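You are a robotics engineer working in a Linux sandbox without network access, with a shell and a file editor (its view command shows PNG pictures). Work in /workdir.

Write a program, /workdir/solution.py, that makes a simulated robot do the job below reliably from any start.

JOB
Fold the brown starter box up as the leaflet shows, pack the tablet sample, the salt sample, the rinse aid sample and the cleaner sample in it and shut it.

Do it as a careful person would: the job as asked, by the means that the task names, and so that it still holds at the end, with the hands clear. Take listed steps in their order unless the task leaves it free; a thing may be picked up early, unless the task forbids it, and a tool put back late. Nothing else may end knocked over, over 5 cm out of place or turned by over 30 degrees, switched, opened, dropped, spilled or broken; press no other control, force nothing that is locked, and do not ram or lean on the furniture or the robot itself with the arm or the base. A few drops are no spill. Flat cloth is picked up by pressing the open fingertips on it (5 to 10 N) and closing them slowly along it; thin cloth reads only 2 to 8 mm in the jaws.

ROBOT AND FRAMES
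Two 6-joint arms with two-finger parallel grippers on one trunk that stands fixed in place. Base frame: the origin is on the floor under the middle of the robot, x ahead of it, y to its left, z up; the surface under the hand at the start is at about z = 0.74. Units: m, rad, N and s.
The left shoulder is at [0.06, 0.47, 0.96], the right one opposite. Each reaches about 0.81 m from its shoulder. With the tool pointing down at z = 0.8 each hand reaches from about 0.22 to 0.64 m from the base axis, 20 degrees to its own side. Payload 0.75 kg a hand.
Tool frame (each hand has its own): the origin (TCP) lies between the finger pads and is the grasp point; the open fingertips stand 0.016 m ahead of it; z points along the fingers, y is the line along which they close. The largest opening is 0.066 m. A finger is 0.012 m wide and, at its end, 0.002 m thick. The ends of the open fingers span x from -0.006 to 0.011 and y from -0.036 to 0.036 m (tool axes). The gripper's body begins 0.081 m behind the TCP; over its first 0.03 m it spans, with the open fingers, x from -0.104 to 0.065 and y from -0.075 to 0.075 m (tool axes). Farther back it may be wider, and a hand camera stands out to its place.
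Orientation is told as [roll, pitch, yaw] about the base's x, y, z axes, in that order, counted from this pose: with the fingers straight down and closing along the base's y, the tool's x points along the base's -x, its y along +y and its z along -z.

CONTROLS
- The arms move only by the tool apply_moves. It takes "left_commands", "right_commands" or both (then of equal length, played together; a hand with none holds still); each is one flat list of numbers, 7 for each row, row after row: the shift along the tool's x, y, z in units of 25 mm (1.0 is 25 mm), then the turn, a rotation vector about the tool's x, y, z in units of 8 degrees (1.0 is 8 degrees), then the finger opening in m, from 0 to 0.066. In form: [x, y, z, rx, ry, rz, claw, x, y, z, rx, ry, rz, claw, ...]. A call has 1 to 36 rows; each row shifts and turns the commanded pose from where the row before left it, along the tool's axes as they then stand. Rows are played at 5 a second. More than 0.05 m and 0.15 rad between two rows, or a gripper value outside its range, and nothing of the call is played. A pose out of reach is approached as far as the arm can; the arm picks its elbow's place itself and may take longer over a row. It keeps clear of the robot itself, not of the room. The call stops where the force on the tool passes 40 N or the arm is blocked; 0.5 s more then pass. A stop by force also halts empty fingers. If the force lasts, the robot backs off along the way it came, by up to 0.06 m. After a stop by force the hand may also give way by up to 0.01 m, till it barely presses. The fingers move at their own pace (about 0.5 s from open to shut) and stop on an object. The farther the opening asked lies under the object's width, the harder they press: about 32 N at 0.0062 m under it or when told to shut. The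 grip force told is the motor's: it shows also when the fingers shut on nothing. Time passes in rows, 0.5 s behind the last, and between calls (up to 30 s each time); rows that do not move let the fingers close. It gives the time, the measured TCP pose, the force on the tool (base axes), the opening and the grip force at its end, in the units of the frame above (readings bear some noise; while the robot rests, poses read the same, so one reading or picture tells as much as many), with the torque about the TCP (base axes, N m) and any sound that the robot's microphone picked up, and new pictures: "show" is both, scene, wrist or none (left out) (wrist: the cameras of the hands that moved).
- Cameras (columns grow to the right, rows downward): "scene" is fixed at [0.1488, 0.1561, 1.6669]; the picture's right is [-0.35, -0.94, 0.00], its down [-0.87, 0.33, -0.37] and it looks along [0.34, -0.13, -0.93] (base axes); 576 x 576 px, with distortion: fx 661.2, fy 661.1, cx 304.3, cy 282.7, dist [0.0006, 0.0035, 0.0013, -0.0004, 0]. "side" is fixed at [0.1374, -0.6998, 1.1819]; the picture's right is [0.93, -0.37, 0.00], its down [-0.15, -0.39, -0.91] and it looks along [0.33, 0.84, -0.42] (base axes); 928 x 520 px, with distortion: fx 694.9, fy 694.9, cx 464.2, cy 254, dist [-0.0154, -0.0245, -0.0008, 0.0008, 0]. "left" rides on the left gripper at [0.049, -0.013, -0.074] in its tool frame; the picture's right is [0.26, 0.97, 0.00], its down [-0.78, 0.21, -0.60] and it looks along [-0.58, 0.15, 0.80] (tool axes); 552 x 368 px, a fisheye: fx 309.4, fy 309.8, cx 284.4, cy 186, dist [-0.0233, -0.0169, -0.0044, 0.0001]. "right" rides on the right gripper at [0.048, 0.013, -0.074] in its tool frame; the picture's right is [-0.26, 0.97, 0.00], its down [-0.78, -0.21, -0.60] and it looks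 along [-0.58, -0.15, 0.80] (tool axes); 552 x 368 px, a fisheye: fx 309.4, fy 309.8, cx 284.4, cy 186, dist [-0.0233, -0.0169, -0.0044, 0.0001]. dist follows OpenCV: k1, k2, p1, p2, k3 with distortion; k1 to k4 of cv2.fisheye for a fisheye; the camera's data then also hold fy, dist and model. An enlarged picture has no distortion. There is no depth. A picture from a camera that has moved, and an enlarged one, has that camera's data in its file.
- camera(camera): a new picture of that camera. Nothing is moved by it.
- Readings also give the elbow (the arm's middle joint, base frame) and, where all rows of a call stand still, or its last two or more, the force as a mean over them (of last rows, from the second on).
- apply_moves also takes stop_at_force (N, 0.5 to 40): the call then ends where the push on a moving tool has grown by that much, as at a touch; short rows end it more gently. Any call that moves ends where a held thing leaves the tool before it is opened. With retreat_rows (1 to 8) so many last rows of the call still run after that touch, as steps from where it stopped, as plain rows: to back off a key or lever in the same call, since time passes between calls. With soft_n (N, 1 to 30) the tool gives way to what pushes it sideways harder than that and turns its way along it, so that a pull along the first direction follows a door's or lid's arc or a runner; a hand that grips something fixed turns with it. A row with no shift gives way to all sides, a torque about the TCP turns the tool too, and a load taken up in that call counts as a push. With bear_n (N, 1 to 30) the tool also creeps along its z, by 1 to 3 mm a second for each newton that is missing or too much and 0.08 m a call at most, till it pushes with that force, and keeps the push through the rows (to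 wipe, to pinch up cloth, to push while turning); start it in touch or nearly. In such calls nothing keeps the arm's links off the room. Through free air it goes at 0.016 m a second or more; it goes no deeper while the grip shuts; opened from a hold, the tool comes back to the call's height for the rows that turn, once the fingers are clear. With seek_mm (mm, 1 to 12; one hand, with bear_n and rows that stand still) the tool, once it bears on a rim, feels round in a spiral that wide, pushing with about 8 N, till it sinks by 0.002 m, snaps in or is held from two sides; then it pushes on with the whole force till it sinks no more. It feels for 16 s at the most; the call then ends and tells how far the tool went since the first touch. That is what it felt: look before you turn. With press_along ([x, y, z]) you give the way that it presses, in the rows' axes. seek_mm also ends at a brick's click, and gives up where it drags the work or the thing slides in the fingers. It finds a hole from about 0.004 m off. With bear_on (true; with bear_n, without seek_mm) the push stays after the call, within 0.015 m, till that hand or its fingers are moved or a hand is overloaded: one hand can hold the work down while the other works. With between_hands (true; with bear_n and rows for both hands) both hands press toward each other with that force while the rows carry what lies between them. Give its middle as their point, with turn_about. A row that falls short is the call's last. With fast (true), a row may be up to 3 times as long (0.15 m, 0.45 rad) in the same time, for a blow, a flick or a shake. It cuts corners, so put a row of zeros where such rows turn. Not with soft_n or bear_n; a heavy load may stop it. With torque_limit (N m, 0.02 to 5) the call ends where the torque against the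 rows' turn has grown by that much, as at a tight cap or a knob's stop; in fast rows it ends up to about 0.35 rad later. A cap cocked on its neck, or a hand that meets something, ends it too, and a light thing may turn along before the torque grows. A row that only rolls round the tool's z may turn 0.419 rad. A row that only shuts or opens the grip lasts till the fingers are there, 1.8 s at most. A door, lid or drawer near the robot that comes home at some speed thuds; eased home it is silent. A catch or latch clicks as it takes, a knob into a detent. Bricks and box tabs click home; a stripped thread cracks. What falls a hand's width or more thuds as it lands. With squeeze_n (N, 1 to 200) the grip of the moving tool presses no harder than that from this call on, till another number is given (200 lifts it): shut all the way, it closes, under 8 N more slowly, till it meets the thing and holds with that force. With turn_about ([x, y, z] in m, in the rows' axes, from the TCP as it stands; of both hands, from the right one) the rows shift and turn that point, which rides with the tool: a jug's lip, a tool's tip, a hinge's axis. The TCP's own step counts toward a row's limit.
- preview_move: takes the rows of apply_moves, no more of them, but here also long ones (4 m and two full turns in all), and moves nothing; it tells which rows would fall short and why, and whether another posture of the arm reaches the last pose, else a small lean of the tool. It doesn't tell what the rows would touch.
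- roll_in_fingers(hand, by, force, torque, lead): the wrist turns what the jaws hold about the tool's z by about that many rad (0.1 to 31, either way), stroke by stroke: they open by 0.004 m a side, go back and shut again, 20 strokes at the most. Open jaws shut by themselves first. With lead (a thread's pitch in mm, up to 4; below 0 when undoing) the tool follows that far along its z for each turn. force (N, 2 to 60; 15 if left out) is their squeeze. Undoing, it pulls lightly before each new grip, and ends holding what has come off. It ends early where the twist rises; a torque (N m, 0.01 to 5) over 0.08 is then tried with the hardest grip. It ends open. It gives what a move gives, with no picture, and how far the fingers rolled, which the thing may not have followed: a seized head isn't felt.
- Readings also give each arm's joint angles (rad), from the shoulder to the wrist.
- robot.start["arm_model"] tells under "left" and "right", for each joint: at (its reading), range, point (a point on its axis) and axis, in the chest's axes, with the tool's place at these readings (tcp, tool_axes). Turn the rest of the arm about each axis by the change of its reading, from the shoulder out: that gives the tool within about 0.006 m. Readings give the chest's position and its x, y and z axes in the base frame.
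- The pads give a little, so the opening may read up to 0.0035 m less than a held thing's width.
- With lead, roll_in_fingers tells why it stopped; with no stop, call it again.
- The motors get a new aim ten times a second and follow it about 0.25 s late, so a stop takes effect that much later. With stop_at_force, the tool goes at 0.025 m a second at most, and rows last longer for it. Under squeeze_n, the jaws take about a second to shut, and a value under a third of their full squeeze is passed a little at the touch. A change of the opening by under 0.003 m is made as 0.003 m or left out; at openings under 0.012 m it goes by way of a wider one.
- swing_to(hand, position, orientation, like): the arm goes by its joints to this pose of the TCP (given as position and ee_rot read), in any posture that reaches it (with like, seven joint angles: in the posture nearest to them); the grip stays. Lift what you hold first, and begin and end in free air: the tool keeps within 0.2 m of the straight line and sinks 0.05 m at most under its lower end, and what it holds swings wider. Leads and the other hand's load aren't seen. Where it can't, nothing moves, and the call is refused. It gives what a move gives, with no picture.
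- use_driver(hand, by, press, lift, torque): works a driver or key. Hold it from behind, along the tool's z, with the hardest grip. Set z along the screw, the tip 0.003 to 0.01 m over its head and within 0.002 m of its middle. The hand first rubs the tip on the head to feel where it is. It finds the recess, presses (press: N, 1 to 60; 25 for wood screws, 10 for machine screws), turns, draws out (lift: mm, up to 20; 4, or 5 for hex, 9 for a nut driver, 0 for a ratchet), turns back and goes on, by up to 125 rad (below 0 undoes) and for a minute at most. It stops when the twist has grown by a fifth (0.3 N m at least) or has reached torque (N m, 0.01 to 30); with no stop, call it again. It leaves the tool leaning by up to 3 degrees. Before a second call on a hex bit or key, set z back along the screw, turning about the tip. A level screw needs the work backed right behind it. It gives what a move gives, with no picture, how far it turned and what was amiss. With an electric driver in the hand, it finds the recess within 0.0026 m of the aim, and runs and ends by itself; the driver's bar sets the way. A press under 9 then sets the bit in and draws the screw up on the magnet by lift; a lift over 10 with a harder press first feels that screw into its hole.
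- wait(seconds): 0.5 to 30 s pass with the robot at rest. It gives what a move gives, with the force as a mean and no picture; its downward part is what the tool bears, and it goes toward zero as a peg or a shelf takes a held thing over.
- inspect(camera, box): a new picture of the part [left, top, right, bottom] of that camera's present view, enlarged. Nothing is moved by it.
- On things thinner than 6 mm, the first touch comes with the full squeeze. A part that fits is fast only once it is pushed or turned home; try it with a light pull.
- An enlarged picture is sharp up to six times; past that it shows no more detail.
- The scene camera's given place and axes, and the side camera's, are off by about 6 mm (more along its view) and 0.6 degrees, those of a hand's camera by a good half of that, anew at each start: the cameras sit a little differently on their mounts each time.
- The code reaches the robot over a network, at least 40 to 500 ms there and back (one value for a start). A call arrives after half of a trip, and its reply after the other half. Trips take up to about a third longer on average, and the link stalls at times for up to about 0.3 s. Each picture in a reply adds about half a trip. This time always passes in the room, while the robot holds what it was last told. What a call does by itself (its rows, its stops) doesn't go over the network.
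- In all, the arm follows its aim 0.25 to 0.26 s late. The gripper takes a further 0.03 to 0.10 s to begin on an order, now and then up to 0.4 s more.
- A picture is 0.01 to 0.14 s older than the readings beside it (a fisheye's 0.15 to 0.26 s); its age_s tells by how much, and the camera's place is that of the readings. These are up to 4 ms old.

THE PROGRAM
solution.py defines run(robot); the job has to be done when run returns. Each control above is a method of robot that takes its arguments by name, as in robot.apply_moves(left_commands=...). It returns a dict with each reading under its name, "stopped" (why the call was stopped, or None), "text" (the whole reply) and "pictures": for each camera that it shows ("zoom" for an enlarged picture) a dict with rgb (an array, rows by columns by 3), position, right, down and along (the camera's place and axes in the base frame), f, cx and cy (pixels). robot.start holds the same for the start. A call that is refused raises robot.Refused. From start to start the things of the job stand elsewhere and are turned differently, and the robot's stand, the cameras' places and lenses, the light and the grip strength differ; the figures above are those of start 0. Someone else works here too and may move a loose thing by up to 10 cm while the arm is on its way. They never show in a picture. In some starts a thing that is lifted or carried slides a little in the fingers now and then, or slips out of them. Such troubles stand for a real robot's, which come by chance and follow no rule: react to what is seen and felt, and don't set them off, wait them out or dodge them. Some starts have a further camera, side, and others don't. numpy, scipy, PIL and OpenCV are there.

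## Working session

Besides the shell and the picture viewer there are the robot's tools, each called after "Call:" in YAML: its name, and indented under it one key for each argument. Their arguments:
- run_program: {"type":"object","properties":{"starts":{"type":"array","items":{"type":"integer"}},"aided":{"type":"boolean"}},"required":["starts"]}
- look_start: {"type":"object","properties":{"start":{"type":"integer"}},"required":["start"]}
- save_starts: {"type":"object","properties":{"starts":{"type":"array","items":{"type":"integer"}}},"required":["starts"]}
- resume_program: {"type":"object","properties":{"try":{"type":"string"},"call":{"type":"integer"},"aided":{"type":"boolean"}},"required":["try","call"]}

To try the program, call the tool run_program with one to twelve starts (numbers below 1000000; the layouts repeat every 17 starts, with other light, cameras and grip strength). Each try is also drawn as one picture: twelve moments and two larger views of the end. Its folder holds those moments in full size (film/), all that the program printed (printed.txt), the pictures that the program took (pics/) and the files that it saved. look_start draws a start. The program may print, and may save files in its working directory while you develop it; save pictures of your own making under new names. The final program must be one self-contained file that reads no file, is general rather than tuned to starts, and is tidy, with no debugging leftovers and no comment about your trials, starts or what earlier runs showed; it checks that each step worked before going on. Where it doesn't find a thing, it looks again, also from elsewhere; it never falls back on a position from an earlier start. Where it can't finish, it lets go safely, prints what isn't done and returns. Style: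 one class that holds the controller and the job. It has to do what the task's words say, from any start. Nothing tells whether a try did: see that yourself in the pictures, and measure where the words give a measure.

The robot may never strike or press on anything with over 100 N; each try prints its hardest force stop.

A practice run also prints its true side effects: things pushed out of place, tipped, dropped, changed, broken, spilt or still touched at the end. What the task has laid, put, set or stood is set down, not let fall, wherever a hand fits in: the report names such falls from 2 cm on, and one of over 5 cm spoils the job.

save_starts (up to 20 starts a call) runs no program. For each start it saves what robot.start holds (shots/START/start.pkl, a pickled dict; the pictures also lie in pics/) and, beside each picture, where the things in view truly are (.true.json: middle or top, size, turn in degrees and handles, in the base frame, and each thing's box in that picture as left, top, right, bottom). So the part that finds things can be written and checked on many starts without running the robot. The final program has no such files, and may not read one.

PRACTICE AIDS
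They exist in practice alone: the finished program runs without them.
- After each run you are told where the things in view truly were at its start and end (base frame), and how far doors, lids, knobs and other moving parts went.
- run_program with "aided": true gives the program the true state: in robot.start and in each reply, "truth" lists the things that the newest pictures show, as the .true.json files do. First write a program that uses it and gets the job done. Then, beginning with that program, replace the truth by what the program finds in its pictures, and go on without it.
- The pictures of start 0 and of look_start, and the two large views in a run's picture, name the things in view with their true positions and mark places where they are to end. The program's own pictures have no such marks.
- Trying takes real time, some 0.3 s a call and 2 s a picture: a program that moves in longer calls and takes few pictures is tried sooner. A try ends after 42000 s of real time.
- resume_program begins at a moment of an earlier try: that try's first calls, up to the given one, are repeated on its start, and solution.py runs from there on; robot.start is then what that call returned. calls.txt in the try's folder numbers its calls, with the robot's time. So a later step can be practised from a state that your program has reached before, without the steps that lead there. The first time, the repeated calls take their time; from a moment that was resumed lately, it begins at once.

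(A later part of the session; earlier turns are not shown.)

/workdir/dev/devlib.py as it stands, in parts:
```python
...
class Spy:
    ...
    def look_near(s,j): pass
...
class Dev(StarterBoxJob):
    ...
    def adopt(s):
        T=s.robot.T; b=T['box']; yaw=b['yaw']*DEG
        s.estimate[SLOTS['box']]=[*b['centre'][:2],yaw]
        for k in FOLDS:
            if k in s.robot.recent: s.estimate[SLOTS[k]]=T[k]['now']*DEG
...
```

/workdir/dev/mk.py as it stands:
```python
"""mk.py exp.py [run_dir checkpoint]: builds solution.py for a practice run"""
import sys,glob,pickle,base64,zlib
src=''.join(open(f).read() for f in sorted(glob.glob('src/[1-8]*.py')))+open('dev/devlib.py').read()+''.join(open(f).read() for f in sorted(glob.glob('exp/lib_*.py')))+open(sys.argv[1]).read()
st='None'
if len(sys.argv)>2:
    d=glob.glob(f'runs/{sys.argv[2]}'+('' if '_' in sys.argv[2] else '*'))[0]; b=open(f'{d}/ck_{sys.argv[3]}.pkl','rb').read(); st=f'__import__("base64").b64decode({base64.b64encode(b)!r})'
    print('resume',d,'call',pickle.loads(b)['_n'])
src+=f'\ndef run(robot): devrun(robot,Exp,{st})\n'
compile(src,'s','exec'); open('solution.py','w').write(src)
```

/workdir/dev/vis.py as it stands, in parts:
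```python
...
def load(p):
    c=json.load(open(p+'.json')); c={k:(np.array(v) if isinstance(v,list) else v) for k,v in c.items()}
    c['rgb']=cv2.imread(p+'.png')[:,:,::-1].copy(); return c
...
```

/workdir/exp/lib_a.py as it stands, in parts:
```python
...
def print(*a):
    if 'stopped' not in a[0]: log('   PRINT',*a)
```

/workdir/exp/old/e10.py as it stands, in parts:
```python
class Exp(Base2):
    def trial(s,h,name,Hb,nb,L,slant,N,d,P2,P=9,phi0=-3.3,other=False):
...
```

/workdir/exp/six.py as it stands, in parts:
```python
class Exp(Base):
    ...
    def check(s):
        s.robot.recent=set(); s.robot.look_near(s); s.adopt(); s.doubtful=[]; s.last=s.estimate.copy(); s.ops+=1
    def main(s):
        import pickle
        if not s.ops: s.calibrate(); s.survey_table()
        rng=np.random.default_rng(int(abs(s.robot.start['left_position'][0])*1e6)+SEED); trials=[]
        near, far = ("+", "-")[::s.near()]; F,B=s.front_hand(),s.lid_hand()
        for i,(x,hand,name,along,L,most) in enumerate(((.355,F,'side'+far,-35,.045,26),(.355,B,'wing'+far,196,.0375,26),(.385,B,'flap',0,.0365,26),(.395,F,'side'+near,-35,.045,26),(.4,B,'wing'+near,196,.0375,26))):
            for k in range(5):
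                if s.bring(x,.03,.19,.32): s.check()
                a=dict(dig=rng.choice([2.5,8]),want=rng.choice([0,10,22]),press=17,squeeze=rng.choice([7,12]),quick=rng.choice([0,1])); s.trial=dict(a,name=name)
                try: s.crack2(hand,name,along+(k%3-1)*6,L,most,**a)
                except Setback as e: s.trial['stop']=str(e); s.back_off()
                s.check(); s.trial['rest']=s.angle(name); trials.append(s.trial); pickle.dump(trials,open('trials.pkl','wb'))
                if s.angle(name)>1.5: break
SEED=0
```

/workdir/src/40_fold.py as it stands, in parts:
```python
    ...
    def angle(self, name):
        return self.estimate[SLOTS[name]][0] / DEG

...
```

Call:
run_program:
  starts: [0,1,2,3,4,5,6,7]
  aided: true

```text
start 0: the program ran to its end; ended at 1560 s after 845 calls; force stops 8, the hardest at 49 N; side effects: sink stopper was pushed out of place; amber bottle was pushed out of place; picture: runs/073_start0/film.png
truly, at the start (base frame, m): brown starter box middle [0.39, 0.051, 0.741], turned 156.0 degrees; tablet sample middle [0.607, 0.236, 0.749], turned 27.0 degrees; brown starter box inside top [0.389, 0.05, 0.743], turned 156.0 degrees; salt sample middle [0.627, 0.069, 0.749], turned 21.0 degrees; rinse aid sample middle [0.633, -0.105, 0.749], turned -170.0 degrees; cleaner sample middle [0.535, -0.166, 0.749], turned -116.0 degrees; brass hose adapter middle [0.358, 0.312, 0.759], turned -90.0 degrees; blue coil middle [0.446, 0.329, 0.755], turned -83.0 degrees; brown starter box inner wall middle [0.449, 0.184, 0.741], turned to 0.0 degrees (shut 90.0, open 0.0); brown starter box wall top middle [0.438, 0.161, 0.741], turned to -0.0 degrees (shut 90.0, open 0.0); brown starter box right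 front ear middle [0.325, 0.186, 0.741], turned to -0.0 degrees (shut 90.0, open 0.0); brown starter box front wall middle [0.428, 0.137, 0.741], turned to -0.0 degrees (shut 90.0, open 0.0); brown starter box lid middle [0.316, -0.116, 0.741], turned to -0.0 degrees (shut 90.0, open 0.0); yellow strainer middle [0.348, 0.375, 0.75], turned -90.0 degrees; brown starter box left lid wing middle [0.41, -0.161, 0.741], turned to 0.0 degrees (shut 90.0, open 0.0); brown starter box lid flap middle [0.282, -0.194, 0.741], turned to 0.0 degrees (shut 90.0, open 0.0)
truly, at the end (base frame, m): brown starter box middle [0.579, -0.235, 0.742], turned -109.0 degrees; tablet sample middle [0.607, 0.236, 0.749], turned 27.0 degrees; brown starter box inside top [0.58, -0.235, 0.743], turned -109.0 degrees; salt sample middle [0.627, 0.069, 0.749], turned 21.0 degrees; rinse aid sample middle [0.672, -0.075, 0.749], turned 179.0 degrees; cleaner sample middle [0.723, -0.106, 0.749], turned 26.0 degrees; green flow restrictor middle [0.353, 0.43, 0.746], turned -90.0 degrees; yellow strainer middle [0.348, 0.375, 0.75], turned -90.0 degrees; brass hose adapter middle [0.358, 0.312, 0.759], turned -90.0 degrees; orange coil middle [0.446, 0.411, 0.755], turned -95.0 degrees; bamboo tray middle [0.429, -0.492, 0.751], turned -96.0 degrees; blue coil middle [0.446, 0.329, 0.755], turned -83.0 degrees; inlet valve body middle [0.452, 0.54, 0.765], turned -90.0 degrees; brown starter box right front ear middle [0.449, -0.31, 0.742], turned to 0.0 degrees (shut 90.0, open 0.0); black yoke middle [0.533, 0.37, 0.75], turned -86.0 degrees; brown starter box right side middle [0.541, -0.343, 0.742], turned to 0.0 degrees (shut 90.0, open 0.0)
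truly, parts that move: brown starter box inner wall turns from 90 (shut) to 0 (open) degrees: 0 at the start, 0 to 0.1 on the way, 0 at the end; brown starter box wall top turns from 90 (shut) to 0 (open) degrees: -0 at the start, -0 to 0.2 on the way, -0 at the end; brown starter box right front ear turns from 90 (shut) to 0 (open) degrees: -0 at the start, -0 to -0 on the way, 0 at the end; brown starter box front wall turns from 90 (shut) to 0 (open) degrees: -0 at the start, -0 to -0 on the way, -0 at the end; brown starter box lid turns from 90 (shut) to 0 (open) degrees: -0 at the start, -0 to 0.1 on the way, 0 at the end; brown starter box left lid wing turns from 90 (shut) to 0 (open) degrees: 0 at the start, 0 to 0.1 on the way, 0.1 at the end; brown starter box lid flap turns from 90 (shut) to 0 (open) degrees: 0 at the start, 0 to 0 on the way, -0 at the end; brown starter box back wall turns from 90 (shut) to 0 (open) degrees: -0 at the start, -0 to 0.1 on the way, -0 at the end

start 1: the program ran to its end; ended at 272 s after 138 calls; force stops 1, the hardest at 40 N; side effects: starter box inner is still touched; starter box back is still touched; picture: runs/073_start1/film.png
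truly, at the start (base frame, m): brown starter box middle [0.405, 0.105, 0.741], turned 176.0 degrees; tablet sample middle [0.585, 0.256, 0.749], turned -92.0 degrees; brown starter box inside top [0.404, 0.104, 0.743], turned 176.0 degrees; salt sample middle [0.627, 0.126, 0.749], turned -14.0 degrees; rinse aid sample middle [0.592, -0.025, 0.749], turned 100.0 degrees; cleaner sample middle [0.61, -0.139, 0.749], turned -23.0 degrees; brown starter box right lid wing middle [0.287, -0.073, 0.741], turned to 0.0 degrees (shut 90.0, open 0.0); brown starter box lid middle [0.391, -0.078, 0.741], turned to 0.0 degrees (shut 90.0, open 0.0); brown starter box lid flap middle [0.385, -0.162, 0.741], turned to 0.0 degrees (shut 90.0, open 0.0); brown starter box back wall middle [0.398, 0.011, 0.741], turned to -0.0 degrees (shut 90.0, open 0.0); brown starter box right back ear middle [0.284, 0.02, 0.741], turned to 0.0 degrees (shut 90.0, open 0.0); brown starter box left lid wing middle [0.495, -0.088, 0.741], turned to 0.0 degrees (shut 90.0, open 0.0); brown starter box front wall middle [0.411, 0.199, 0.741], turned to -0.0 degrees (shut 90.0, open 0.0); brown starter box wall top middle [0.413, 0.225, 0.741], turned to -0.0 degrees (shut 90.0, open 0.0); brown starter box right front ear middle [0.298, 0.21, 0.741], turned to -0.0 degrees (shut 90.0, open 0.0); brown starter box inner wall middle [0.415, 0.25, 0.741], turned to 0.0 degrees (shut 90.0, open 0.0)
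truly, at the end (base frame, m): brown starter box middle [0.311, -0.041, 0.742], turned -176.0 degrees; tablet sample middle [0.585, 0.256, 0.749], turned -92.0 degrees; brown starter box inside top [0.311, -0.043, 0.743], turned -176.0 degrees; salt sample middle [0.627, 0.126, 0.749], turned -14.0 degrees; rinse aid sample middle [0.592, -0.025, 0.749], turned 100.0 degrees; cleaner sample middle [0.61, -0.139, 0.749], turned -23.0 degrees; brown starter box back wall middle [0.317, -0.135, 0.741], turned to -0.0 degrees (shut 90.0, open 0.0); brown starter box inner wall middle [0.301, 0.104, 0.742], turned to -0.0 degrees (shut 90.0, open 0.0); brown starter box wall top middle [0.303, 0.079, 0.742], turned to 0.0 degrees (shut 90.0, open 0.0); brown starter box lid middle [0.323, -0.224, 0.742], turned to 0.1 degrees (shut 90.0, open 0.0); brown starter box left back ear middle [0.431, -0.127, 0.742], turned to 0.0 degrees (shut 90.0, open 0.0); brown starter box front wall middle [0.305, 0.053, 0.742], turned to -0.0 degrees (shut 90.0, open 0.0); brown starter box left front ear middle [0.418, 0.063, 0.742], turned to 0.0 degrees (shut 90.0, open 0.0); brown starter box left lid wing middle [0.427, -0.22, 0.742], turned to 0.1 degrees (shut 90.0, open 0.0); brown starter box left side middle [0.425, -0.034, 0.742], turned to 0.0 degrees (shut 90.0, open 0.0); brown starter box right back ear middle [0.203, -0.142, 0.742], turned to 0.0 degrees (shut 90.0, open 0.0)
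truly, parts that move: brown starter box right lid wing turns from 90 (shut) to 0 (open) degrees: 0 at the start, 0 to 0 on the way, 0 at the end; brown starter box lid turns from 90 (shut) to 0 (open) degrees: 0 at the start, 0 to 0.1 on the way, 0.1 at the end; brown starter box lid flap turns from 90 (shut) to 0 (open) degrees: 0 at the start, 0 to 0.1 on the way, 0.1 at the end; brown starter box back wall turns from 90 (shut) to 0 (open) degrees: -0 at the start, -0 to -0 on the way, -0 at the end; brown starter box right back ear turns from 90 (shut) to 0 (open) degrees: 0 at the start, 0 to 0 on the way, 0 at the end; brown starter box left lid wing turns from 90 (shut) to 0 (open) degrees: 0 at the start, 0 to 0.1 on the way, 0.1 at the end; brown starter box front wall turns from 90 (shut) to 0 (open) degrees: -0 at the start, -0 to -0 on the way, -0 at the end; brown starter box wall top turns from 90 (shut) to 0 (open) degrees: -0 at the start, -0 to -0 on the way, 0 at the end
EXC

start 2: the program ran to its end; ended at 1753 s after 878 calls; force stops 6, the hardest at 55 N; side effects: hose adapter was pushed out of place; inlet strainer was pushed out of place; picture: runs/073_start2/film.png
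truly, at the start (base frame, m): brown starter box middle [0.418, -0.124, 0.741], turned -179.0 degrees; tablet sample middle [0.667, 0.157, 0.749], turned -34.0 degrees; brown starter box inside top [0.418, -0.126, 0.743], turned -179.0 degrees; salt sample middle [0.63, -0.095, 0.749], turned -176.0 degrees; rinse aid sample middle [0.554, 0.07, 0.749], turned 153.0 degrees; cleaner sample middle [0.67, -0.219, 0.749], turned 61.0 degrees; brown starter box inner wall middle [0.416, 0.021, 0.741], turned to 0.0 degrees (shut 90.0, open 0.0); brown starter box wall top middle [0.416, -0.004, 0.741], turned to -0.0 degrees (shut 90.0, open 0.0); brown starter box right front ear middle [0.302, -0.029, 0.741], turned to -0.0 degrees (shut 90.0, open 0.0); brass hose adapter middle [0.358, 0.212, 0.759], turned -90.0 degrees; brown starter box front wall middle [0.416, -0.03, 0.741], turned to -0.0 degrees (shut 90.0, open 0.0); brown starter box right side middle [0.304, -0.126, 0.741], turned to 0.0 degrees (shut 90.0, open 0.0); brown starter box right back ear middle [0.305, -0.22, 0.741], turned to 0.0 degrees (shut 90.0, open 0.0); blue coil middle [0.446, 0.229, 0.755], turned -83.0 degrees; brown starter box back wall middle [0.419, -0.219, 0.741], turned to -0.0 degrees (shut 90.0, open 0.0); yellow strainer middle [0.348, 0.275, 0.75], turned -90.0 degrees
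truly, at the end (base frame, m): brown starter box middle [0.245, 0.237, 0.742], turned 175.0 degrees; tablet sample middle [0.667, 0.157, 0.749], turned -34.0 degrees; brown starter box inside top [0.245, 0.235, 0.743], turned 175.0 degrees; salt sample middle [0.63, -0.095, 0.749], turned -176.0 degrees; rinse aid sample middle [0.554, 0.07, 0.749], turned 153.0 degrees; cleaner sample middle [0.67, -0.219, 0.749], turned 61.0 degrees; brass hose adapter middle [0.286, 0.417, 0.759], turned -103.0 degrees; yellow strainer middle [0.337, 0.406, 0.75], turned -136.0 degrees; brown starter box inner wall middle [0.257, 0.382, 0.742], turned to 0.2 degrees (shut 90.0, open 0.0); green flow restrictor middle [0.36, 0.379, 0.746], turned -108.0 degrees; brown starter box wall top middle [0.255, 0.357, 0.742], turned to 0.2 degrees (shut 90.0, open 0.0); brown starter box front wall middle [0.252, 0.331, 0.742], turned to -0.0 degrees (shut 90.0, open 0.0); brown starter box left front ear middle [0.366, 0.324, 0.742], turned to 0.0 degrees (shut 90.0, open 0.0); inlet valve body middle [0.452, 0.44, 0.765], turned -90.0 degrees; brown starter box right front ear middle [0.139, 0.343, 0.741], turned to 0.0 degrees (shut 90.0, open 0.0); orange coil middle [0.446, 0.311, 0.755], turned -95.0 degrees
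truly, parts that move: brown starter box inner wall turns from 90 (shut) to 0 (open) degrees: 0 at the start, 0 to 0.3 on the way, 0.2 at the end; brown starter box wall top turns from 90 (shut) to 0 (open) degrees: -0 at the start, -0 to 0.4 on the way, 0.2 at the end; brown starter box right front ear turns from 90 (shut) to 0 (open) degrees: -0 at the start, -0 to -0 on the way, 0 at the end; brown starter box front wall turns from 90 (shut) to 0 (open) degrees: -0 at the start, -0 to 0.4 on the way, -0 at the end; brown starter box right side turns from 90 (shut) to 0 (open) degrees: 0 at the start, 0 to 0 on the way, 0 at the end; brown starter box right back ear turns from 90 (shut) to 0 (open) degrees: 0 at the start, 0 to 0 on the way, 0 at the end; brown starter box back wall turns from 90 (shut) to 0 (open) degrees: -0 at the start, -0 to -0 on the way, -0 at the end; brown starter box right lid wing turns from 90 (shut) to 0 (open) degrees: 0 at the start, 0 to 0 on the way, 0 at the end

start 3: the program ran to its end; ended at 1525 s after 876 calls; force stops 7, the hardest at 61 N; side effects: starter box on the floor; hose adapter was pushed out of place; starter box left back ear is still touched; picture: runs/073_start3/film.png
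truly, at the start (base frame, m): brown starter box middle [0.395, -0.025, 0.741], turned 179.0 degrees; tablet sample middle [0.606, -0.083, 0.749], turned 175.0 degrees; brown starter box inside top [0.395, -0.026, 0.743], turned 179.0 degrees; salt sample middle [0.604, 0.042, 0.749], turned -166.0 degrees; rinse aid sample middle [0.677, -0.167, 0.749], turned -104.0 degrees; cleaner sample middle [0.595, -0.258, 0.749], turned 136.0 degrees; brown starter box front wall middle [0.396, 0.07, 0.741], turned to -0.0 degrees (shut 90.0, open 0.0); brown starter box wall top middle [0.396, 0.096, 0.741], turned to -0.0 degrees (shut 90.0, open 0.0); brown starter box right front ear middle [0.282, 0.074, 0.741], turned to -0.0 degrees (shut 90.0, open 0.0); brown starter box lid middle [0.392, -0.208, 0.741], turned to -0.0 degrees (shut 90.0, open 0.0); brown starter box inner wall middle [0.397, 0.121, 0.741], turned to 0.0 degrees (shut 90.0, open 0.0); brown starter box right side middle [0.28, -0.023, 0.741], turned to 0.0 degrees (shut 90.0, open 0.0); brown starter box lid flap middle [0.391, -0.292, 0.741], turned to 0.0 degrees (shut 90.0, open 0.0); brown starter box right lid wing middle [0.288, -0.209, 0.741], turned to 0.0 degrees (shut 90.0, open 0.0); brown starter box back wall middle [0.393, -0.119, 0.741], turned to -0.0 degrees (shut 90.0, open 0.0); brass hose adapter middle [0.358, 0.212, 0.759], turned -90.0 degrees
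truly, at the end (base frame, m): brown starter box middle [0.283, 0.014, 0.071], turned -25.0 degrees; tablet sample middle [0.606, -0.083, 0.749], turned 175.0 degrees; salt sample middle [0.604, 0.042, 0.749], turned -166.0 degrees; rinse aid sample middle [0.677, -0.167, 0.749], turned -104.0 degrees; cleaner sample middle [0.595, -0.258, 0.749], turned 136.0 degrees; green flow restrictor middle [0.353, 0.33, 0.746], turned -90.0 degrees; brass hose adapter middle [0.333, 0.278, 0.759], turned -125.0 degrees; yellow strainer middle [0.356, 0.291, 0.75], turned -102.0 degrees; inlet valve body middle [0.452, 0.44, 0.765], turned -90.0 degrees; orange coil middle [0.446, 0.311, 0.755], turned -95.0 degrees; bamboo tray middle [0.423, -0.563, 0.751], turned -90.0 degrees; plunger block middle [0.433, 0.61, 0.748], turned -90.0 degrees; blue coil middle [0.446, 0.229, 0.755], turned -83.0 degrees; black yoke middle [0.533, 0.27, 0.75], turned -86.0 degrees; sink stopper middle [0.633, -0.463, 0.757], turned -90.0 degrees; green soap bar middle [0.628, -0.553, 0.754], turned -82.0 degrees
truly, parts that move: brown starter box front wall turns from 90 (shut) to 0 (open) degrees: -0 at the start, -0 to 0.4 on the way, 0 at the end; brown starter box wall top turns from 90 (shut) to 0 (open) degrees: -0 at the start, -0 to 0.3 on the way, 0.2 at the end; brown starter box right front ear turns from 90 (shut) to 0 (open) degrees: -0 at the start, -0 to -0 on the way, 0 at the end; brown starter box lid turns from 90 (shut) to 0 (open) degrees: -0 at the start, -0 to -0 on the way, 0 at the end; brown starter box inner wall turns from 90 (shut) to 0 (open) degrees: 0 at the start, 0 to 0.1 on the way, 0.1 at the end; brown starter box right side turns from 90 (shut) to 0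 (open) degrees: 0 at the start, 0 to 0 on the way, 0 at the end; brown starter box lid flap turns from 90 (shut) to 0 (open) degrees: 0 at the start, -0.1 to 0.1 on the way, -0 at the end; brown starter box right lid wing turns from 90 (shut) to 0 (open) degrees: 0 at the start, 0 to 0 on the way, 0 at the end

start 4: the program ran to its end; ended at 227 s after 138 calls; force stops 1, the hardest at 40 N; side effects: none; picture: runs/073_start4/film.png
truly, at the start (base frame, m): brown starter box middle [0.368, -0.049, 0.741], turned 151.0 degrees; tablet sample middle [0.554, 0.244, 0.749], turned 157.0 degrees; brown starter box inside top [0.367, -0.05, 0.743], turned 151.0 degrees; salt sample middle [0.619, 0.115, 0.749], turned 91.0 degrees; rinse aid sample middle [0.547, -0.094, 0.749], turned 59.0 degrees; cleaner sample middle [0.665, -0.121, 0.749], turned 89.0 degrees; brown starter box right front ear middle [0.315, 0.091, 0.741], turned to -0.0 degrees (shut 90.0, open 0.0); brown starter box inner wall middle [0.438, 0.079, 0.741], turned to 0.0 degrees (shut 90.0, open 0.0); brown starter box wall top middle [0.426, 0.057, 0.741], turned to 0.0 degrees (shut 90.0, open 0.0); brass hose adapter middle [0.358, 0.312, 0.759], turned -90.0 degrees; brown starter box front wall middle [0.413, 0.034, 0.741], turned to -0.0 degrees (shut 90.0, open 0.0); blue coil middle [0.446, 0.329, 0.755], turned -83.0 degrees; brown starter box back wall middle [0.322, -0.131, 0.741], turned to -0.0 degrees (shut 90.0, open 0.0); brown starter box right side middle [0.268, 0.006, 0.741], turned to 0.0 degrees (shut 90.0, open 0.0); yellow strainer middle [0.348, 0.375, 0.75], turned -90.0 degrees; brown starter box lid middle [0.28, -0.209, 0.741],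 turned to 0.0 degrees (shut 90.0, open 0.0)
truly, at the end (base frame, m): brown starter box middle [0.33, 0.129, 0.742], turned -169.0 degrees; tablet sample middle [0.554, 0.244, 0.749], turned 157.0 degrees; brown starter box inside top [0.33, 0.127, 0.743], turned -169.0 degrees; salt sample middle [0.619, 0.115, 0.749], turned 91.0 degrees; rinse aid sample middle [0.547, -0.094, 0.749], turned 59.0 degrees; cleaner sample middle [0.665, -0.121, 0.749], turned 89.0 degrees; brown starter box back wall middle [0.348, 0.036, 0.742], turned to -0.0 degrees (shut 90.0, open 0.0); brown starter box left back ear middle [0.46, 0.059, 0.742], turned to 0.1 degrees (shut 90.0, open 0.0); brown starter box left side middle [0.442, 0.151, 0.742], turned to 0.0 degrees (shut 90.0, open 0.0); brown starter box lid flap middle [0.382, -0.134, 0.742], turned to 0.0 degrees (shut 90.0, open 0.0); brown starter box lid middle [0.366, -0.051, 0.742], turned to -0.0 degrees (shut 90.0, open 0.0); brown starter box right lid wing middle [0.264, -0.074, 0.742], turned to 0.1 degrees (shut 90.0, open 0.0); brown starter box left lid wing middle [0.468, -0.033, 0.742], turned to 0.1 degrees (shut 90.0, open 0.0); brown starter box right back ear middle [0.236, 0.015, 0.742], turned to 0.1 degrees (shut 90.0, open 0.0); brown starter box front wall middle [0.311, 0.221, 0.741], turned to 0.0 degrees (shut 90.0, open 0.0); brown starter box right side middle [0.218, 0.106, 0.742], turned to 0.0 degrees (shut 90.0, open 0.0)
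truly, parts that move: brown starter box right front ear turns from 90 (shut) to 0 (open) degrees: -0 at the start, -0 to -0 on the way, 0 at the end; brown starter box inner wall turns from 90 (shut) to 0 (open) degrees: 0 at the start, 0 to 0 on the way, 0 at the end; brown starter box wall top turns from 90 (shut) to 0 (open) degrees: 0 at the start, 0 to 0.1 on the way, 0.1 at the end; brown starter box front wall turns from 90 (shut) to 0 (open) degrees: -0 at the start, -0 to -0 on the way, 0 at the end; brown starter box back wall turns from 90 (shut) to 0 (open) degrees: -0 at the start, -0 to -0 on the way, -0 at the end; brown starter box right side turns from 90 (shut) to 0 (open) degrees: 0 at the start, 0 to 0 on the way, 0 at the end; brown starter box lid turns from 90 (shut) to 0 (open) degrees: 0 at the start, 0 to 0.1 on the way, -0 at the end; brown starter box right back ear turns from 90 (shut) to 0 (open) degrees: 0 at the start, 0 to 0.1 on the way, 0.1 at the end
EXC

start 5: the program ran to its end; ended at 1459 s after 814 calls; force stops 5, the hardest at 55 N; side effects: starter box on the floor; starter box is still touched; picture: runs/073_start5/film.png
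truly, at the start (base frame, m): brown starter box middle [0.378, -0.123, 0.741], turned -1.0 degrees; tablet sample middle [0.614, 0.151, 0.749], turned -50.0 degrees; brown starter box inside top [0.378, -0.122, 0.743], turned -1.0 degrees; salt sample middle [0.561, 0.038, 0.749], turned -157.0 degrees; rinse aid sample middle [0.602, -0.102, 0.749], turned -140.0 degrees; cleaner sample middle [0.658, -0.312, 0.749], turned -125.0 degrees; brown starter box inner wall middle [0.376, -0.269, 0.741], turned to 0.0 degrees (shut 90.0, open 0.0); brown starter box wall top middle [0.376, -0.244, 0.741], turned to -0.0 degrees (shut 90.0, open 0.0); brown starter box front wall middle [0.377, -0.218, 0.741], turned to -0.0 degrees (shut 90.0, open 0.0); brown starter box right front ear middle [0.491, -0.221, 0.741], turned to -0.0 degrees (shut 90.0, open 0.0); brown starter box left lid wing middle [0.276, 0.064, 0.741], turned to 0.0 degrees (shut 90.0, open 0.0); brown starter box left front ear middle [0.263, -0.219, 0.741], turned to -0.0 degrees (shut 90.0, open 0.0); brown starter box lid middle [0.38, 0.06, 0.741], turned to 0.0 degrees (shut 90.0, open 0.0); brown starter box left back ear middle [0.265, -0.029, 0.741], turned to 0.0 degrees (shut 90.0, open 0.0); brown starter box right side middle [0.492, -0.125, 0.741], turned to 0.0 degrees (shut 90.0, open 0.0); brown starter box lid flap middle [0.38, 0.144, 0.741], turned to 0.0 degrees (shut 90.0, open 0.0)
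truly, at the end (base frame, m): brown starter box middle [0.18, -0.125, 0.085], turned 160.0 degrees; tablet sample middle [0.614, 0.151, 0.749], turned -50.0 degrees; brown starter box inside top [0.18, -0.123, 0.084], turned 160.0 degrees; salt sample middle [0.561, 0.038, 0.749], turned -157.0 degrees; rinse aid sample middle [0.602, -0.102, 0.749], turned -140.0 degrees; cleaner sample middle [0.658, -0.312, 0.749], turned -125.0 degrees; green flow restrictor middle [0.353, 0.33, 0.746], turned -90.0 degrees; inlet valve body middle [0.452, 0.44, 0.765], turned -90.0 degrees; yellow strainer middle [0.348, 0.275, 0.75], turned -90.0 degrees; orange coil middle [0.446, 0.311, 0.755], turned -95.0 degrees; bamboo tray middle [0.423, -0.563, 0.751], turned -90.0 degrees; steel plunger middle [0.433, 0.588, 0.765], turned -90.0 degrees; brass hose adapter middle [0.358, 0.212, 0.759], turned -90.0 degrees; plunger block middle [0.433, 0.61, 0.748], turned -90.0 degrees; blue coil middle [0.446, 0.229, 0.755], turned -83.0 degrees; black yoke middle [0.533, 0.27, 0.75], turned -86.0 degrees
truly, parts that move: brown starter box inner wall turns from 90 (shut) to 0 (open) degrees: 0 at the start, 0 to 0 on the way, -0 at the end; brown starter box wall top turns from 90 (shut) to 0 (open) degrees: -0 at the start, -0 to 0.5 on the way, 0.5 at the end; brown starter box front wall turns from 90 (shut) to 0 (open) degrees: -0 at the start, -0.1 to -0 on the way, 0 at the end; brown starter box right front ear turns from 90 (shut) to 0 (open) degrees: -0 at the start, -0 to 0.5 on the way, -0 at the end; brown starter box left lid wing turns from 90 (shut) to 0 (open) degrees: 0 at the start, 0 to 0 on the way, 0 at the end; brown starter box left front ear turns from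 90 (shut) to 0 (open) degrees: -0 at the start, -0 to -0 on the way, 0 at the end; brown starter box lid turns from 90 (shut) to 0 (open) degrees: 0 at the start, 0 to 0 on the way, 0 at the end; brown starter box left back ear turns from 90 (shut) to 0 (open) degrees: 0 at the start, 0 to 0 on the way, 0 at the end

start 6: the program ran to its end; ended at 277 s after 166 calls; force stops 2, the hardest at 40 N; side effects: starter box is still touched; picture: runs/073_start6/film.png
truly, at the start (base frame, m): brown starter box middle [0.399, 0.09, 0.741], turned 160.0 degrees; tablet sample middle [0.622, 0.137, 0.749], turned 44.0 degrees; brown starter box inside top [0.399, 0.089, 0.743], turned 160.0 degrees; salt sample middle [0.639, 0.243, 0.749], turned -158.0 degrees; rinse aid sample middle [0.593, -0.091, 0.749], turned 31.0 degrees; cleaner sample middle [0.556, -0.172, 0.749], turned 140.0 degrees; brown starter box left lid wing middle [0.432, -0.12, 0.741], turned to 0.0 degrees (shut 90.0, open 0.0); brown starter box lid flap middle [0.306, -0.161, 0.741], turned to 0.0 degrees (shut 90.0, open 0.0); brown starter box lid middle [0.335, -0.082, 0.741], turned to -0.0 degrees (shut 90.0, open 0.0); brown starter box left back ear middle [0.473, -0.037, 0.741], turned to 0.0 degrees (shut 90.0, open 0.0); brown starter box back wall middle [0.366, 0.002, 0.741], turned to -0.0 degrees (shut 90.0, open 0.0); brown starter box right lid wing middle [0.237, -0.048, 0.741], turned to 0.0 degrees (shut 90.0, open 0.0); brown starter box left side middle [0.506, 0.05, 0.741], turned to 0.0 degrees (shut 90.0, open 0.0); brass hose adapter middle [0.358, 0.312, 0.759], turned -90.0 degrees; brown starter box right back ear middle [0.26, 0.042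, 0.741], turned to 0.0 degrees (shut 90.0, open 0.0); brown starter box right front ear middle [0.326, 0.221, 0.741], turned to -0.0 degrees (shut 90.0, open 0.0)
truly, at the end (base frame, m): brown starter box middle [0.372, -0.094, 0.741], turned -176.0 degrees; tablet sample middle [0.622, 0.137, 0.749], turned 44.0 degrees; brown starter box inside top [0.372, -0.096, 0.743], turned -176.0 degrees; salt sample middle [0.639, 0.243, 0.749], turned -158.0 degrees; rinse aid sample middle [0.593, -0.091, 0.749], turned 31.0 degrees; cleaner sample middle [0.556, -0.172, 0.749], turned 140.0 degrees; brown starter box back wall middle [0.379, -0.188, 0.742], turned to 0.0 degrees (shut 90.0, open 0.0); brown starter box inner wall middle [0.361, 0.051, 0.742], turned to 0.0 degrees (shut 90.0, open 0.0); brown starter box wall top middle [0.363, 0.026, 0.742], turned to -0.0 degrees (shut 90.0, open 0.0); brown starter box right back ear middle [0.266, -0.196, 0.742], turned to 0.0 degrees (shut 90.0, open 0.0); brown starter box right side middle [0.258, -0.103, 0.742], turned to 0.0 degrees (shut 90.0, open 0.0); brown starter box front wall middle [0.365, 0.0, 0.742], turned to 0.0 degrees (shut 90.0, open 0.0); brown starter box lid middle [0.386, -0.277, 0.742], turned to -0.0 degrees (shut 90.0, open 0.0); brown starter box left back ear middle [0.493, -0.178, 0.742], turned to 0.0 degrees (shut 90.0, open 0.0); brown starter box left side middle [0.486, -0.085, 0.742], turned to 0.0 degrees (shut 90.0, open 0.0); brown starter box right lid wing middle [0.283, -0.287, 0.742], turned to 0.0 degrees (shut 90.0, open 0.0)
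truly, parts that move: brown starter box left lid wing turns from 90 (shut) to 0 (open) degrees: 0 at the start, 0 to 0 on the way, 0 at the end; brown starter box lid flap turns from 90 (shut) to 0 (open) degrees: 0 at the start, 0 to 0 on the way, -0 at the end; brown starter box lid turns from 90 (shut) to 0 (open) degrees: -0 at the start, -0 to -0 on the way, -0 at the end; brown starter box left back ear turns from 90 (shut) to 0 (open) degrees: 0 at the start, 0 to 0 on the way, 0 at the end; brown starter box back wall turns from 90 (shut) to 0 (open) degrees: -0 at the start, -0 to -0 on the way, 0 at the end; brown starter box right lid wing turns from 90 (shut) to 0 (open) degrees: 0 at the start, 0 to 0 on the way, 0 at the end; brown starter box left side turns from 90 (shut) to 0 (open) degrees: 0 at the start, 0 to 0 on the way, 0 at the end; brown starter box right back ear turns from 90 (shut) to 0 (open) degrees: 0 at the start, 0 to 0 on the way, 0 at the end
EXC

start 7: the program ran to its end; ended at 310 s after 189 calls; force stops 1, the hardest at 42 N; side effects: hose adapter was pushed out of place; picture: runs/073_start7/film.png
truly, at the start (base frame, m): brown starter box middle [0.379, -0.05, 0.741], turned 162.0 degrees; tablet sample middle [0.583, 0.183, 0.749], turned 42.0 degrees; brown starter box inside top [0.379, -0.051, 0.743], turned 162.0 degrees; salt sample middle [0.56, -0.197, 0.749], turned 115.0 degrees; rinse aid sample middle [0.572, 0.077, 0.749], turned 102.0 degrees; cleaner sample middle [0.648, -0.222, 0.749], turned -134.0 degrees; brown starter box left lid wing middle [0.421, -0.258, 0.741], turned to 0.0 degrees (shut 90.0, open 0.0); brown starter box lid middle [0.323, -0.224, 0.741], turned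 to 0.0 degrees (shut 90.0, open 0.0); brown starter box left back ear middle [0.459, -0.174, 0.741], turned to 0.0 degrees (shut 90.0, open 0.0); brown starter box back wall middle [0.35, -0.139, 0.741], turned to -0.0 degrees (shut 90.0, open 0.0); brown starter box right front ear middle [0.3, 0.077, 0.741], turned to -0.0 degrees (shut 90.0, open 0.0); brown starter box wall top middle [0.416, 0.065, 0.741], turned to -0.0 degrees (shut 90.0, open 0.0); brown starter box inner wall middle [0.424, 0.089, 0.741], turned to 0.0 degrees (shut 90.0, open 0.0); brown starter box front wall middle [0.408, 0.04, 0.741], turned to -0.0 degrees (shut 90.0, open 0.0); brown starter box lid flap middle [0.298, -0.305, 0.741], turned to 0.0 degrees (shut 90.0, open 0.0); brown starter box right side middle [0.271, -0.015, 0.741], turned to 0.0 degrees (shut 90.0, open 0.0)
truly, at the end (base frame, m): brown starter box middle [0.294, 0.178, 0.742], turned -176.0 degrees; tablet sample middle [0.583, 0.183, 0.749], turned 42.0 degrees; brown starter box inside top [0.295, 0.176, 0.743], turned -176.0 degrees; salt sample middle [0.56, -0.197, 0.749], turned 115.0 degrees; rinse aid sample middle [0.572, 0.077, 0.749], turned 102.0 degrees; cleaner sample middle [0.648, -0.222, 0.749], turned -134.0 degrees; brown starter box left back ear middle [0.415, 0.092, 0.742], turned to 0.0 degrees (shut 90.0, open 0.0); brown starter box left lid wing middle [0.411, 0.0, 0.742], turned to 0.2 degrees (shut 90.0, open 0.0); brown starter box back wall middle [0.301, 0.084, 0.742], turned to -0.0 degrees (shut 90.0, open 0.0); brown starter box lid middle [0.307, -0.005, 0.742], turned to 0.0 degrees (shut 90.0, open 0.0); brown starter box left side middle [0.408, 0.186, 0.742], turned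 to 0.0 degrees (shut 90.0, open 0.0); brown starter box lid flap middle [0.313, -0.089, 0.742], turned to 0.0 degrees (shut 90.0, open 0.0); brown starter box right back ear middle [0.187, 0.077, 0.742], turned to 0.0 degrees (shut 90.0, open 0.0); brown starter box right lid wing middle [0.203, -0.015, 0.742], turned to 0.1 degrees (shut 90.0, open 0.0); brown starter box left front ear middle [0.402, 0.282, 0.742], turned to 0.2 degrees (shut 90.0, open 0.0); brown starter box front wall middle [0.288, 0.272, 0.742], turned to -0.0 degrees (shut 90.0, open 0.0)
truly, parts that move: brown starter box left lid wing turns from 90 (shut) to 0 (open) degrees: 0 at the start, 0 to 0.2 on the way, 0.2 at the end; brown starter box lid turns from 90 (shut) to 0 (open) degrees: 0 at the start, 0 to 0.1 on the way, 0 at the end; brown starter box left back ear turns from 90 (shut) to 0 (open) degrees: 0 at the start, 0 to 0 on the way, 0 at the end; brown starter box back wall turns from 90 (shut) to 0 (open) degrees: -0 at the start, -0.1 to -0 on the way, -0 at the end; brown starter box right front ear turns from 90 (shut) to 0 (open) degrees: -0 at the start, -0 to -0 on the way, 0 at the end; brown starter box wall top turns from 90 (shut) to 0 (open) degrees: -0 at the start, -0 to 0.2 on the way, 0.2 at the end; brown starter box inner wall turns from 90 (shut) to 0 (open) degrees: 0 at the start, 0 to 0.1 on the way, 0.1 at the end; brown starter box front wall turns from 90 (shut) to 0 (open) degrees: -0 at the start, -0 to 0.3 on the way, -0 at the end
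EXC
```

```bash
cd /workdir; cat > dev/tr.py <<'EOF'
import pickle,glob,sys,numpy as np
T=[]
for d in sorted(sum([glob.glob(f'runs/{a}*') for a in sys.argv[1:]],[])):
    try: t=pickle.load(open(d+'/trials.pkl','rb'))
    except Exception: continue
    for r in t: r['run']=d[5:]; T.append(r)
for r in T:
    if 'seq' not in r: print(r); continue
    print(r['run'][9:],'%-5s'%(r['name'].rstrip('+-')+('F' if r['far'] else '')),'d%.0f s%3.0f g%2d q%d f%2d'%(r['dig'],r['slant'],r['squeeze'],r['quick'],r['finger']),'ph%.1f'%r.get('phi1',0),'dw%.1f'%((r.get('w',0)-r.get('w0',0))*1e3),'F%.0f'%r.get('F',0),'L',r['lost'],'R%.0f'%r['rest'],r.get('stop','')[:20])
EOF
python3 dev/tr.py $(ls runs | tail -1 | cut -c1-3)
```

```text
{'dig': np.float64(8.0), 'want': np.int64(0), 'press': 17, 'squeeze': np.int64(12), 'quick': np.int64(0), 'name': 'side-', 'stop': 'stopped in row 7 (left hand): the force on the tool passed its limit at 40 N (the readings are from after the stop)', 'rest': np.float64(0.0), 'run': '073_start0'}
0 sideF d8 s 27 g12 q0 f 1 ph-3.0 dw7.9 F16 L None R0 stopped in row 3 (le
{'dig': np.float64(8.0), 'want': np.int64(10), 'press': 17, 'squeeze': np.int64(12), 'quick': np.int64(1), 'name': 'side-', 'stop': 'stopped in row 4 (left hand): the force on the tool passed its limit at 40 N (the readings are from after the stop)', 'rest': np.float64(0.0), 'run': '073_start0'}
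0 sideF d2 s 25 g 7 q1 f 1 ph-2.1 dw13.9 F15 L None R0 stopped in row 2 (le
{'dig': np.float64(2.5), 'want': np.int64(22), 'press': 17, 'squeeze': np.int64(12), 'quick': np.int64(1), 'name': 'side-', 'stop': 'stopped (left hand): the force on the tool passed its limit at 40 N (the readings are from after the stop)', 'rest': np.float64(0.0), 'run': '073_start0'}
0 wingF d2 s -1 g12 q1 f 1 ph-1.7 dw13.9 F18 L None R0 
0 wingF d2 s -1 g 7 q1 f 1 ph-1.7 dw12.3 F12 L None R0 
0 wingF d2 s-11 g12 q0 f 1 ph-1.1 dw14.5 F13 L None R0 
0 wingF d8 s -1 g12 q1 f 1 ph-1.8 dw12.5 F27 L None R0 
0 wingF d8 s -1 g12 q1 f 1 ph-1.8 dw13.5 F25 L None R0 
0 flap  d8 s -1 g 7 q1 f 1 ph-1.9 dw12.3 F35 L None R0 
0 flap  d8 s-11 g 7 q0 f 1 ph-1.5 dw13.9 F39 L None R0 
0 flap  d8 s-23 g12 q0 f-1 ph-1.6 dw13.8 F40 L None R0 
0 flap  d8 s-23 g 7 q1 f 1 ph0.0 dw0.0 F0 L None R0 stopped in row 6 (ri
0 flap  d2 s -1 g12 q1 f 1 ph-1.8 dw13.5 F36 L None R0 
0 side  d2 s-23 g 7 q1 f 1 ph-1.6 dw13.6 F30 L None R0 
0 side  d8 s-11 g12 q1 f 1 ph-1.8 dw13.6 F28 L None R0 
0 side  d8 s -1 g12 q1 f 1 ph0.0 dw0.0 F0 L None R0 stopped in row 6 (le
0 side  d8 s-11 g 7 q0 f 1 ph-1.7 dw14.2 F34 L None R0 
0 side  d8 s-23 g12 q0 f 1 ph-2.4 dw13.2 F35 L None R0 
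0 wing  d8 s 27 g 7 q0 f-1 ph-5.2 dw11.2 F7 L None R0 stopped in row 2 (ri
0 wing  d8 s 27 g12 q1 f-1 ph-4.9 dw11.9 F5 L None R0 
0 wing  d2 s 27 g12 q0 f-1 ph-5.2 dw8.9 F4 L -2 R0 
0 wing  d2 s 27 g 7 q1 f-1 ph-5.0 dw11.9 F7 L None R0 
0 wing  d8 s 27 g12 q1 f-1 ph-4.9 dw11.9 F5 L None R0 
1 sideF d2 s-15 g 7 q1 f-1 ph-2.0 dw11.7 F23 L None R0 
1 sideF d2 s-15 g 7 q1 f-1 ph-0.0 dw12.3 F22 L None R0 
2 sideF d2 s -1 g12 q1 f-1 ph-2.1 dw13.9 F13 L None R0 
2 sideF d2 s-11 g12 q0 f-1 ph-1.9 dw14.7 F16 L None R0 
2 sideF d8 s-11 g12 q0 f-1 ph-1.0 dw13.6 F15 L None R0 
2 sideF d8 s -1 g12 q0 f-1 ph-2.8 dw14.7 F20 L None R0 
2 sideF d8 s -1 g 7 q1 f-1 ph-2.8 dw13.9 F11 L None R0 
2 wingF d8 s -1 g12 q0 f 1 ph-1.7 dw12.3 F16 L None R0 
2 wingF d2 s 21 g12 q0 f 1 ph-1.6 dw12.7 F17 L None R0 
2 wingF d2 s 21 g12 q0 f 1 ph-1.6 dw12.7 F18 L None R0 
2 wingF d2 s  9 g12 q1 f 1 ph-2.0 dw12.6 F18 L None R0 
2 wingF d2 s -1 g12 q1 f 1 ph-1.7 dw12.2 F18 L None R0 
2 flap  d8 s 17 g 7 q1 f 1 ph0.0 dw0.0 F0 L None R0 stopped in row 3 (ri
2 flap  d8 s 21 g12 q0 f 1 ph0.0 dw0.0 F0 L None R0 stopped in row 3 (ri
2 flap  d8 s -1 g 7 q0 f 1 ph0.0 dw0.0 F0 L None R0 stopped in row 6 (ri
2 flap  d8 s -1 g12 q1 f 1 ph-1.6 dw13.7 F37 L None R0 
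2 flap  d8 s-11 g 7 q1 f 1 ph-2.0 dw14.1 F36 L None R0 
2 side  d8 s 21 g12 q0 f-1 ph-2.0 dw14.3 F22 L None R0 
2 side  d8 s 23 g 7 q0 f-1 ph-1.5 dw13.3 F24 L None R0 
2 side  d2 s 23 g12 q1 f-1 ph-1.4 dw12.6 F22 L None R0 
2 side  d8 s 23 g 7 q1 f-1 ph-1.5 dw15.4 F22 L None R0 
2 side  d8 s 21 g 7 q1 f-1 ph-1.8 dw14.0 F23 L None R0 
2 wing  d2 s-11 g 7 q1 f 1 ph-1.9 dw12.3 F33 L None R0 
2 wing  d8 s-11 g 7 q0 f 1 ph0.0 dw0.0 F0 L None R0 stopped in row 3 (ri
2 wing  d8 s -1 g12 q0 f 1 ph0.0 dw0.0 F0 L None R0 stopped in row 4 (ri
2 wing  d8 s -1 g12 q1 f 1 ph-1.5 dw12.7 F36 L None R0 
2 wing  d8 s-11 g12 q1 f 1 ph0.0 dw0.0 F0 L None R0 stopped in row 3 (ri
3 sideF d2 s 17 g 7 q1 f 1 ph0.3 dw11.7 F26 L None R0 
3 sideF d2 s 21 g 7 q1 f 1 ph0.9 dw13.1 F24 L None R0 
3 sideF d8 s 21 g12 q0 f 1 ph1.4 dw13.4 F33 L None R0 
3 sideF d8 s 17 g 7 q1 f 1 ph0.5 dw13.4 F30 L None R0 
3 sideF d8 s 19 g 7 q1 f 1 ph0.5 dw13.3 F31 L None R0 
3 wingF d2 s 21 g12 q0 f 1 ph-2.3 dw13.1 F18 L None R0 
3 wingF d2 s  9 g 7 q0 f 1 ph-2.0 dw12.2 F14 L None R0 
3 wingF d8 s 21 g 7 q0 f 1 ph0.0 dw0.0 F0 L None R0 stopped in row 3 (ri
3 wingF d8 s 21 g12 q1 f 1 ph0.0 dw0.0 F0 L None R0 stopped in row 3 (ri
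3 wingF d8 s 21 g12 q0 f 1 ph0.0 dw0.0 F0 L None R0 stopped in row 3 (ri
3 flap  d2 s-11 g12 q1 f 1 ph-1.8 dw13.6 F32 L None R0 
3 flap  d2 s -1 g 7 q0 f 1 ph-1.5 dw12.0 F32 L None R0 
3 flap  d8 s -1 g 7 q0 f 1 ph0.0 dw0.0 F0 L None R0 stopped in row 3 (ri
3 flap  d8 s-11 g12 q0 f 1 ph-1.9 dw12.5 F37 L None R0 
3 flap  d2 s -1 g12 q1 f 1 ph-1.6 dw13.1 F34 L None R0 
3 side  d2 s -1 g 7 q1 f-1 ph-1.5 dw13.1 F19 L None R0 
3 side  d2 s -1 g12 q0 f-1 ph-1.4 dw14.2 F19 L None R0 
3 side  d2 s-11 g12 q1 f 1 ph-1.3 dw14.1 F18 L None R0 
3 side  d8 s -1 g12 q1 f-1 ph-1.6 dw14.5 F25 L None R0 
3 side  d8 s-23 g12 q0 f 1 ph-1.9 dw14.0 F23 L None R0 
3 wing  d2 s-11 g 7 q0 f 1 ph-1.7 dw12.2 F30 L None R0 
3 wing  d8 s-11 g 7 q0 f 1 ph0.0 dw0.0 F0 L None R0 stopped in row 3 (ri
3 wing  d8 s 21 g12 q1 f 1 ph-2.8 dw13.1 F36 L None R0 
3 wing  d2 s 21 g12 q1 f-1 ph0.0 dw0.0 F0 L None R0 stopped in row 4 (ri
3 wing  d8 s 21 g 7 q1 f-1 ph0.0 dw0.0 F0 L None R0 stopped in row 3 (ri
4 sideF d8 s-21 g12 q0 f-1 ph-1.6 dw13.9 F24 L None R0 
4 sideF d8 s-11 g 7 q1 f 1 ph-3.9 dw14.5 F17 L None R0 
5 sideF d2 s -1 g12 q1 f 1 ph-2.9 dw11.9 F19 L None R0 
5 sideF d8 s -1 g 7 q1 f 1 ph0.0 dw0.0 F0 L None R0 stopped in row 3 (ri
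5 sideF d8 s-11 g12 q0 f 1 ph-2.6 dw13.0 F25 L None R0 
5 sideF d2 s -1 g 7 q0 f 1 ph-1.5 dw13.2 F13 L None R0 
5 sideF d2 s 13 g 7 q1 f 1 ph-2.8 dw13.0 F12 L None R0 
5 wingF d2 s  9 g 7 q1 f 1 ph-0.0 dw7.2 F21 L -2 R0 
5 wingF d8 s-19 g12 q1 f-1 ph-0.0 dw6.6 F24 L -2 R0 
5 wingF d2 s -5 g12 q1 f-1 ph-1.5 dw13.2 F9 L None R0 
5 wingF d2 s-11 g12 q0 f-1 ph-0.8 dw13.7 F19 L None R0 
5 wingF d2 s-11 g 7 q0 f-1 ph-0.4 dw11.6 F15 L None R0 
5 flap  d8 s -1 g12 q1 f-1 ph-1.2 dw13.6 F25 L None R0 
5 flap  d2 s-21 g 7 q0 f 1 ph-0.0 dw5.7 F32 L 1 R0 
5 flap  d8 s -1 g 7 q0 f-1 ph-0.7 dw13.6 F36 L None R0 
5 flap  d8 s  9 g12 q1 f-1 ph-0.0 dw12.1 F31 L None R0 
5 flap  d8 s-11 g 7 q0 f 1 ph0.0 dw0.0 F0 L None R0 stopped in row 6 (le
5 side  d8 s 21 g12 q1 f-1 ph0.0 dw0.0 F0 L None R0 stopped in row 3 (ri
5 side  d8 s 21 g 7 q1 f-1 ph0.0 dw0.0 F0 L None R0 stopped in row 3 (ri
5 side  d2 s -1 g 7 q1 f 1 ph-1.6 dw14.1 F35 L None R0 stopped in row 3 (ri
5 side  d2 s-11 g12 q1 f-1 ph-1.8 dw13.0 F33 L None R0 
5 side  d2 s-11 g12 q1 f-1 ph-1.7 dw11.6 F28 L None R0 
5 wing  d8 s-11 g 7 q1 f 1 ph-2.0 dw12.3 F24 L None R0 
5 wing  d8 s-23 g 7 q0 f 1 ph-1.7 dw12.7 F36 L None R0 
5 wing  d2 s -1 g12 q1 f 1 ph-0.9 dw13.2 F31 L None R0 
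5 wing  d8 s-11 g 7 q1 f 1 ph-1.8 dw13.0 F24 L None R0 
5 wing  d2 s-23 g 7 q1 f 1 ph-1.5 dw13.0 F23 L None R0 
6 sideF d8 s  1 g 7 q0 f 1 ph-2.8 dw12.8 F26 L None R0 
6 sideF d8 s  1 g 7 q1 f 1 ph-1.3 dw13.3 F25 L None R0 
6 sideF d8 s 21 g 7 q1 f 1 ph0.0 dw0.0 F0 L None R0 stopped in row 4 (le
7 sideF d8 s-11 g 7 q0 f 1 ph-3.4 dw13.3 F26 L None R0 
7 sideF d2 s -1 g12 q0 f 1 ph-1.3 dw14.5 F14 L None R0 
7 sideF d2 s -1 g 7 q0 f 1 ph-3.3 dw14.6 F21 L None R0 
```

```bash
cd /workdir; rm -rf runs/073*/pics runs/073*/views.pkl; python3 - <<'EOF'
import re
s=open('exp/six.py').read()
s=s.replace("s.robot.recent=set(); s.robot.look_near(s); s.adopt(); s.doubtful=[]; s.last=s.estimate.copy(); s.ops+=1",
"s.robot.recent=set(); s.robot.camera(camera='scene'); s.adopt(); s.fresh=set(s.robot.recent); s.doubtful=[]; s.last=s.estimate.copy(); s.ops+=1")
s=s.replace("dig=rng.choice([2.5,8]),want=rng.choice([0,10,22]),press=17,squeeze=rng.choice([7,12])","dig=rng.choice([2.5,7]),want=rng.choice([0,10,22]),press=15,squeeze=rng.choice([7,11])")
s=s.replace("s.check(); s.trial['rest']=s.angle(name);","s.check(); s.trial['rest']=s.angle(name) if name in s.fresh else -9;")
s=s.replace("if s.angle(name)>1.5: break","if s.angle(name)>1.5 or name not in s.fresh: break")
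open('exp/six.py','w').write(s)
s=open('dev/tr.py').read().replace("print(r); continue","print(r['run'],'nostart',r['name'],r.get('stop','')[:30]); continue")
open('dev/tr.py','w').write(s)
EOF
python3 dev/mk.py exp/six.py 057_start3 2
```

```text
resume runs/057_start3 call 99
```

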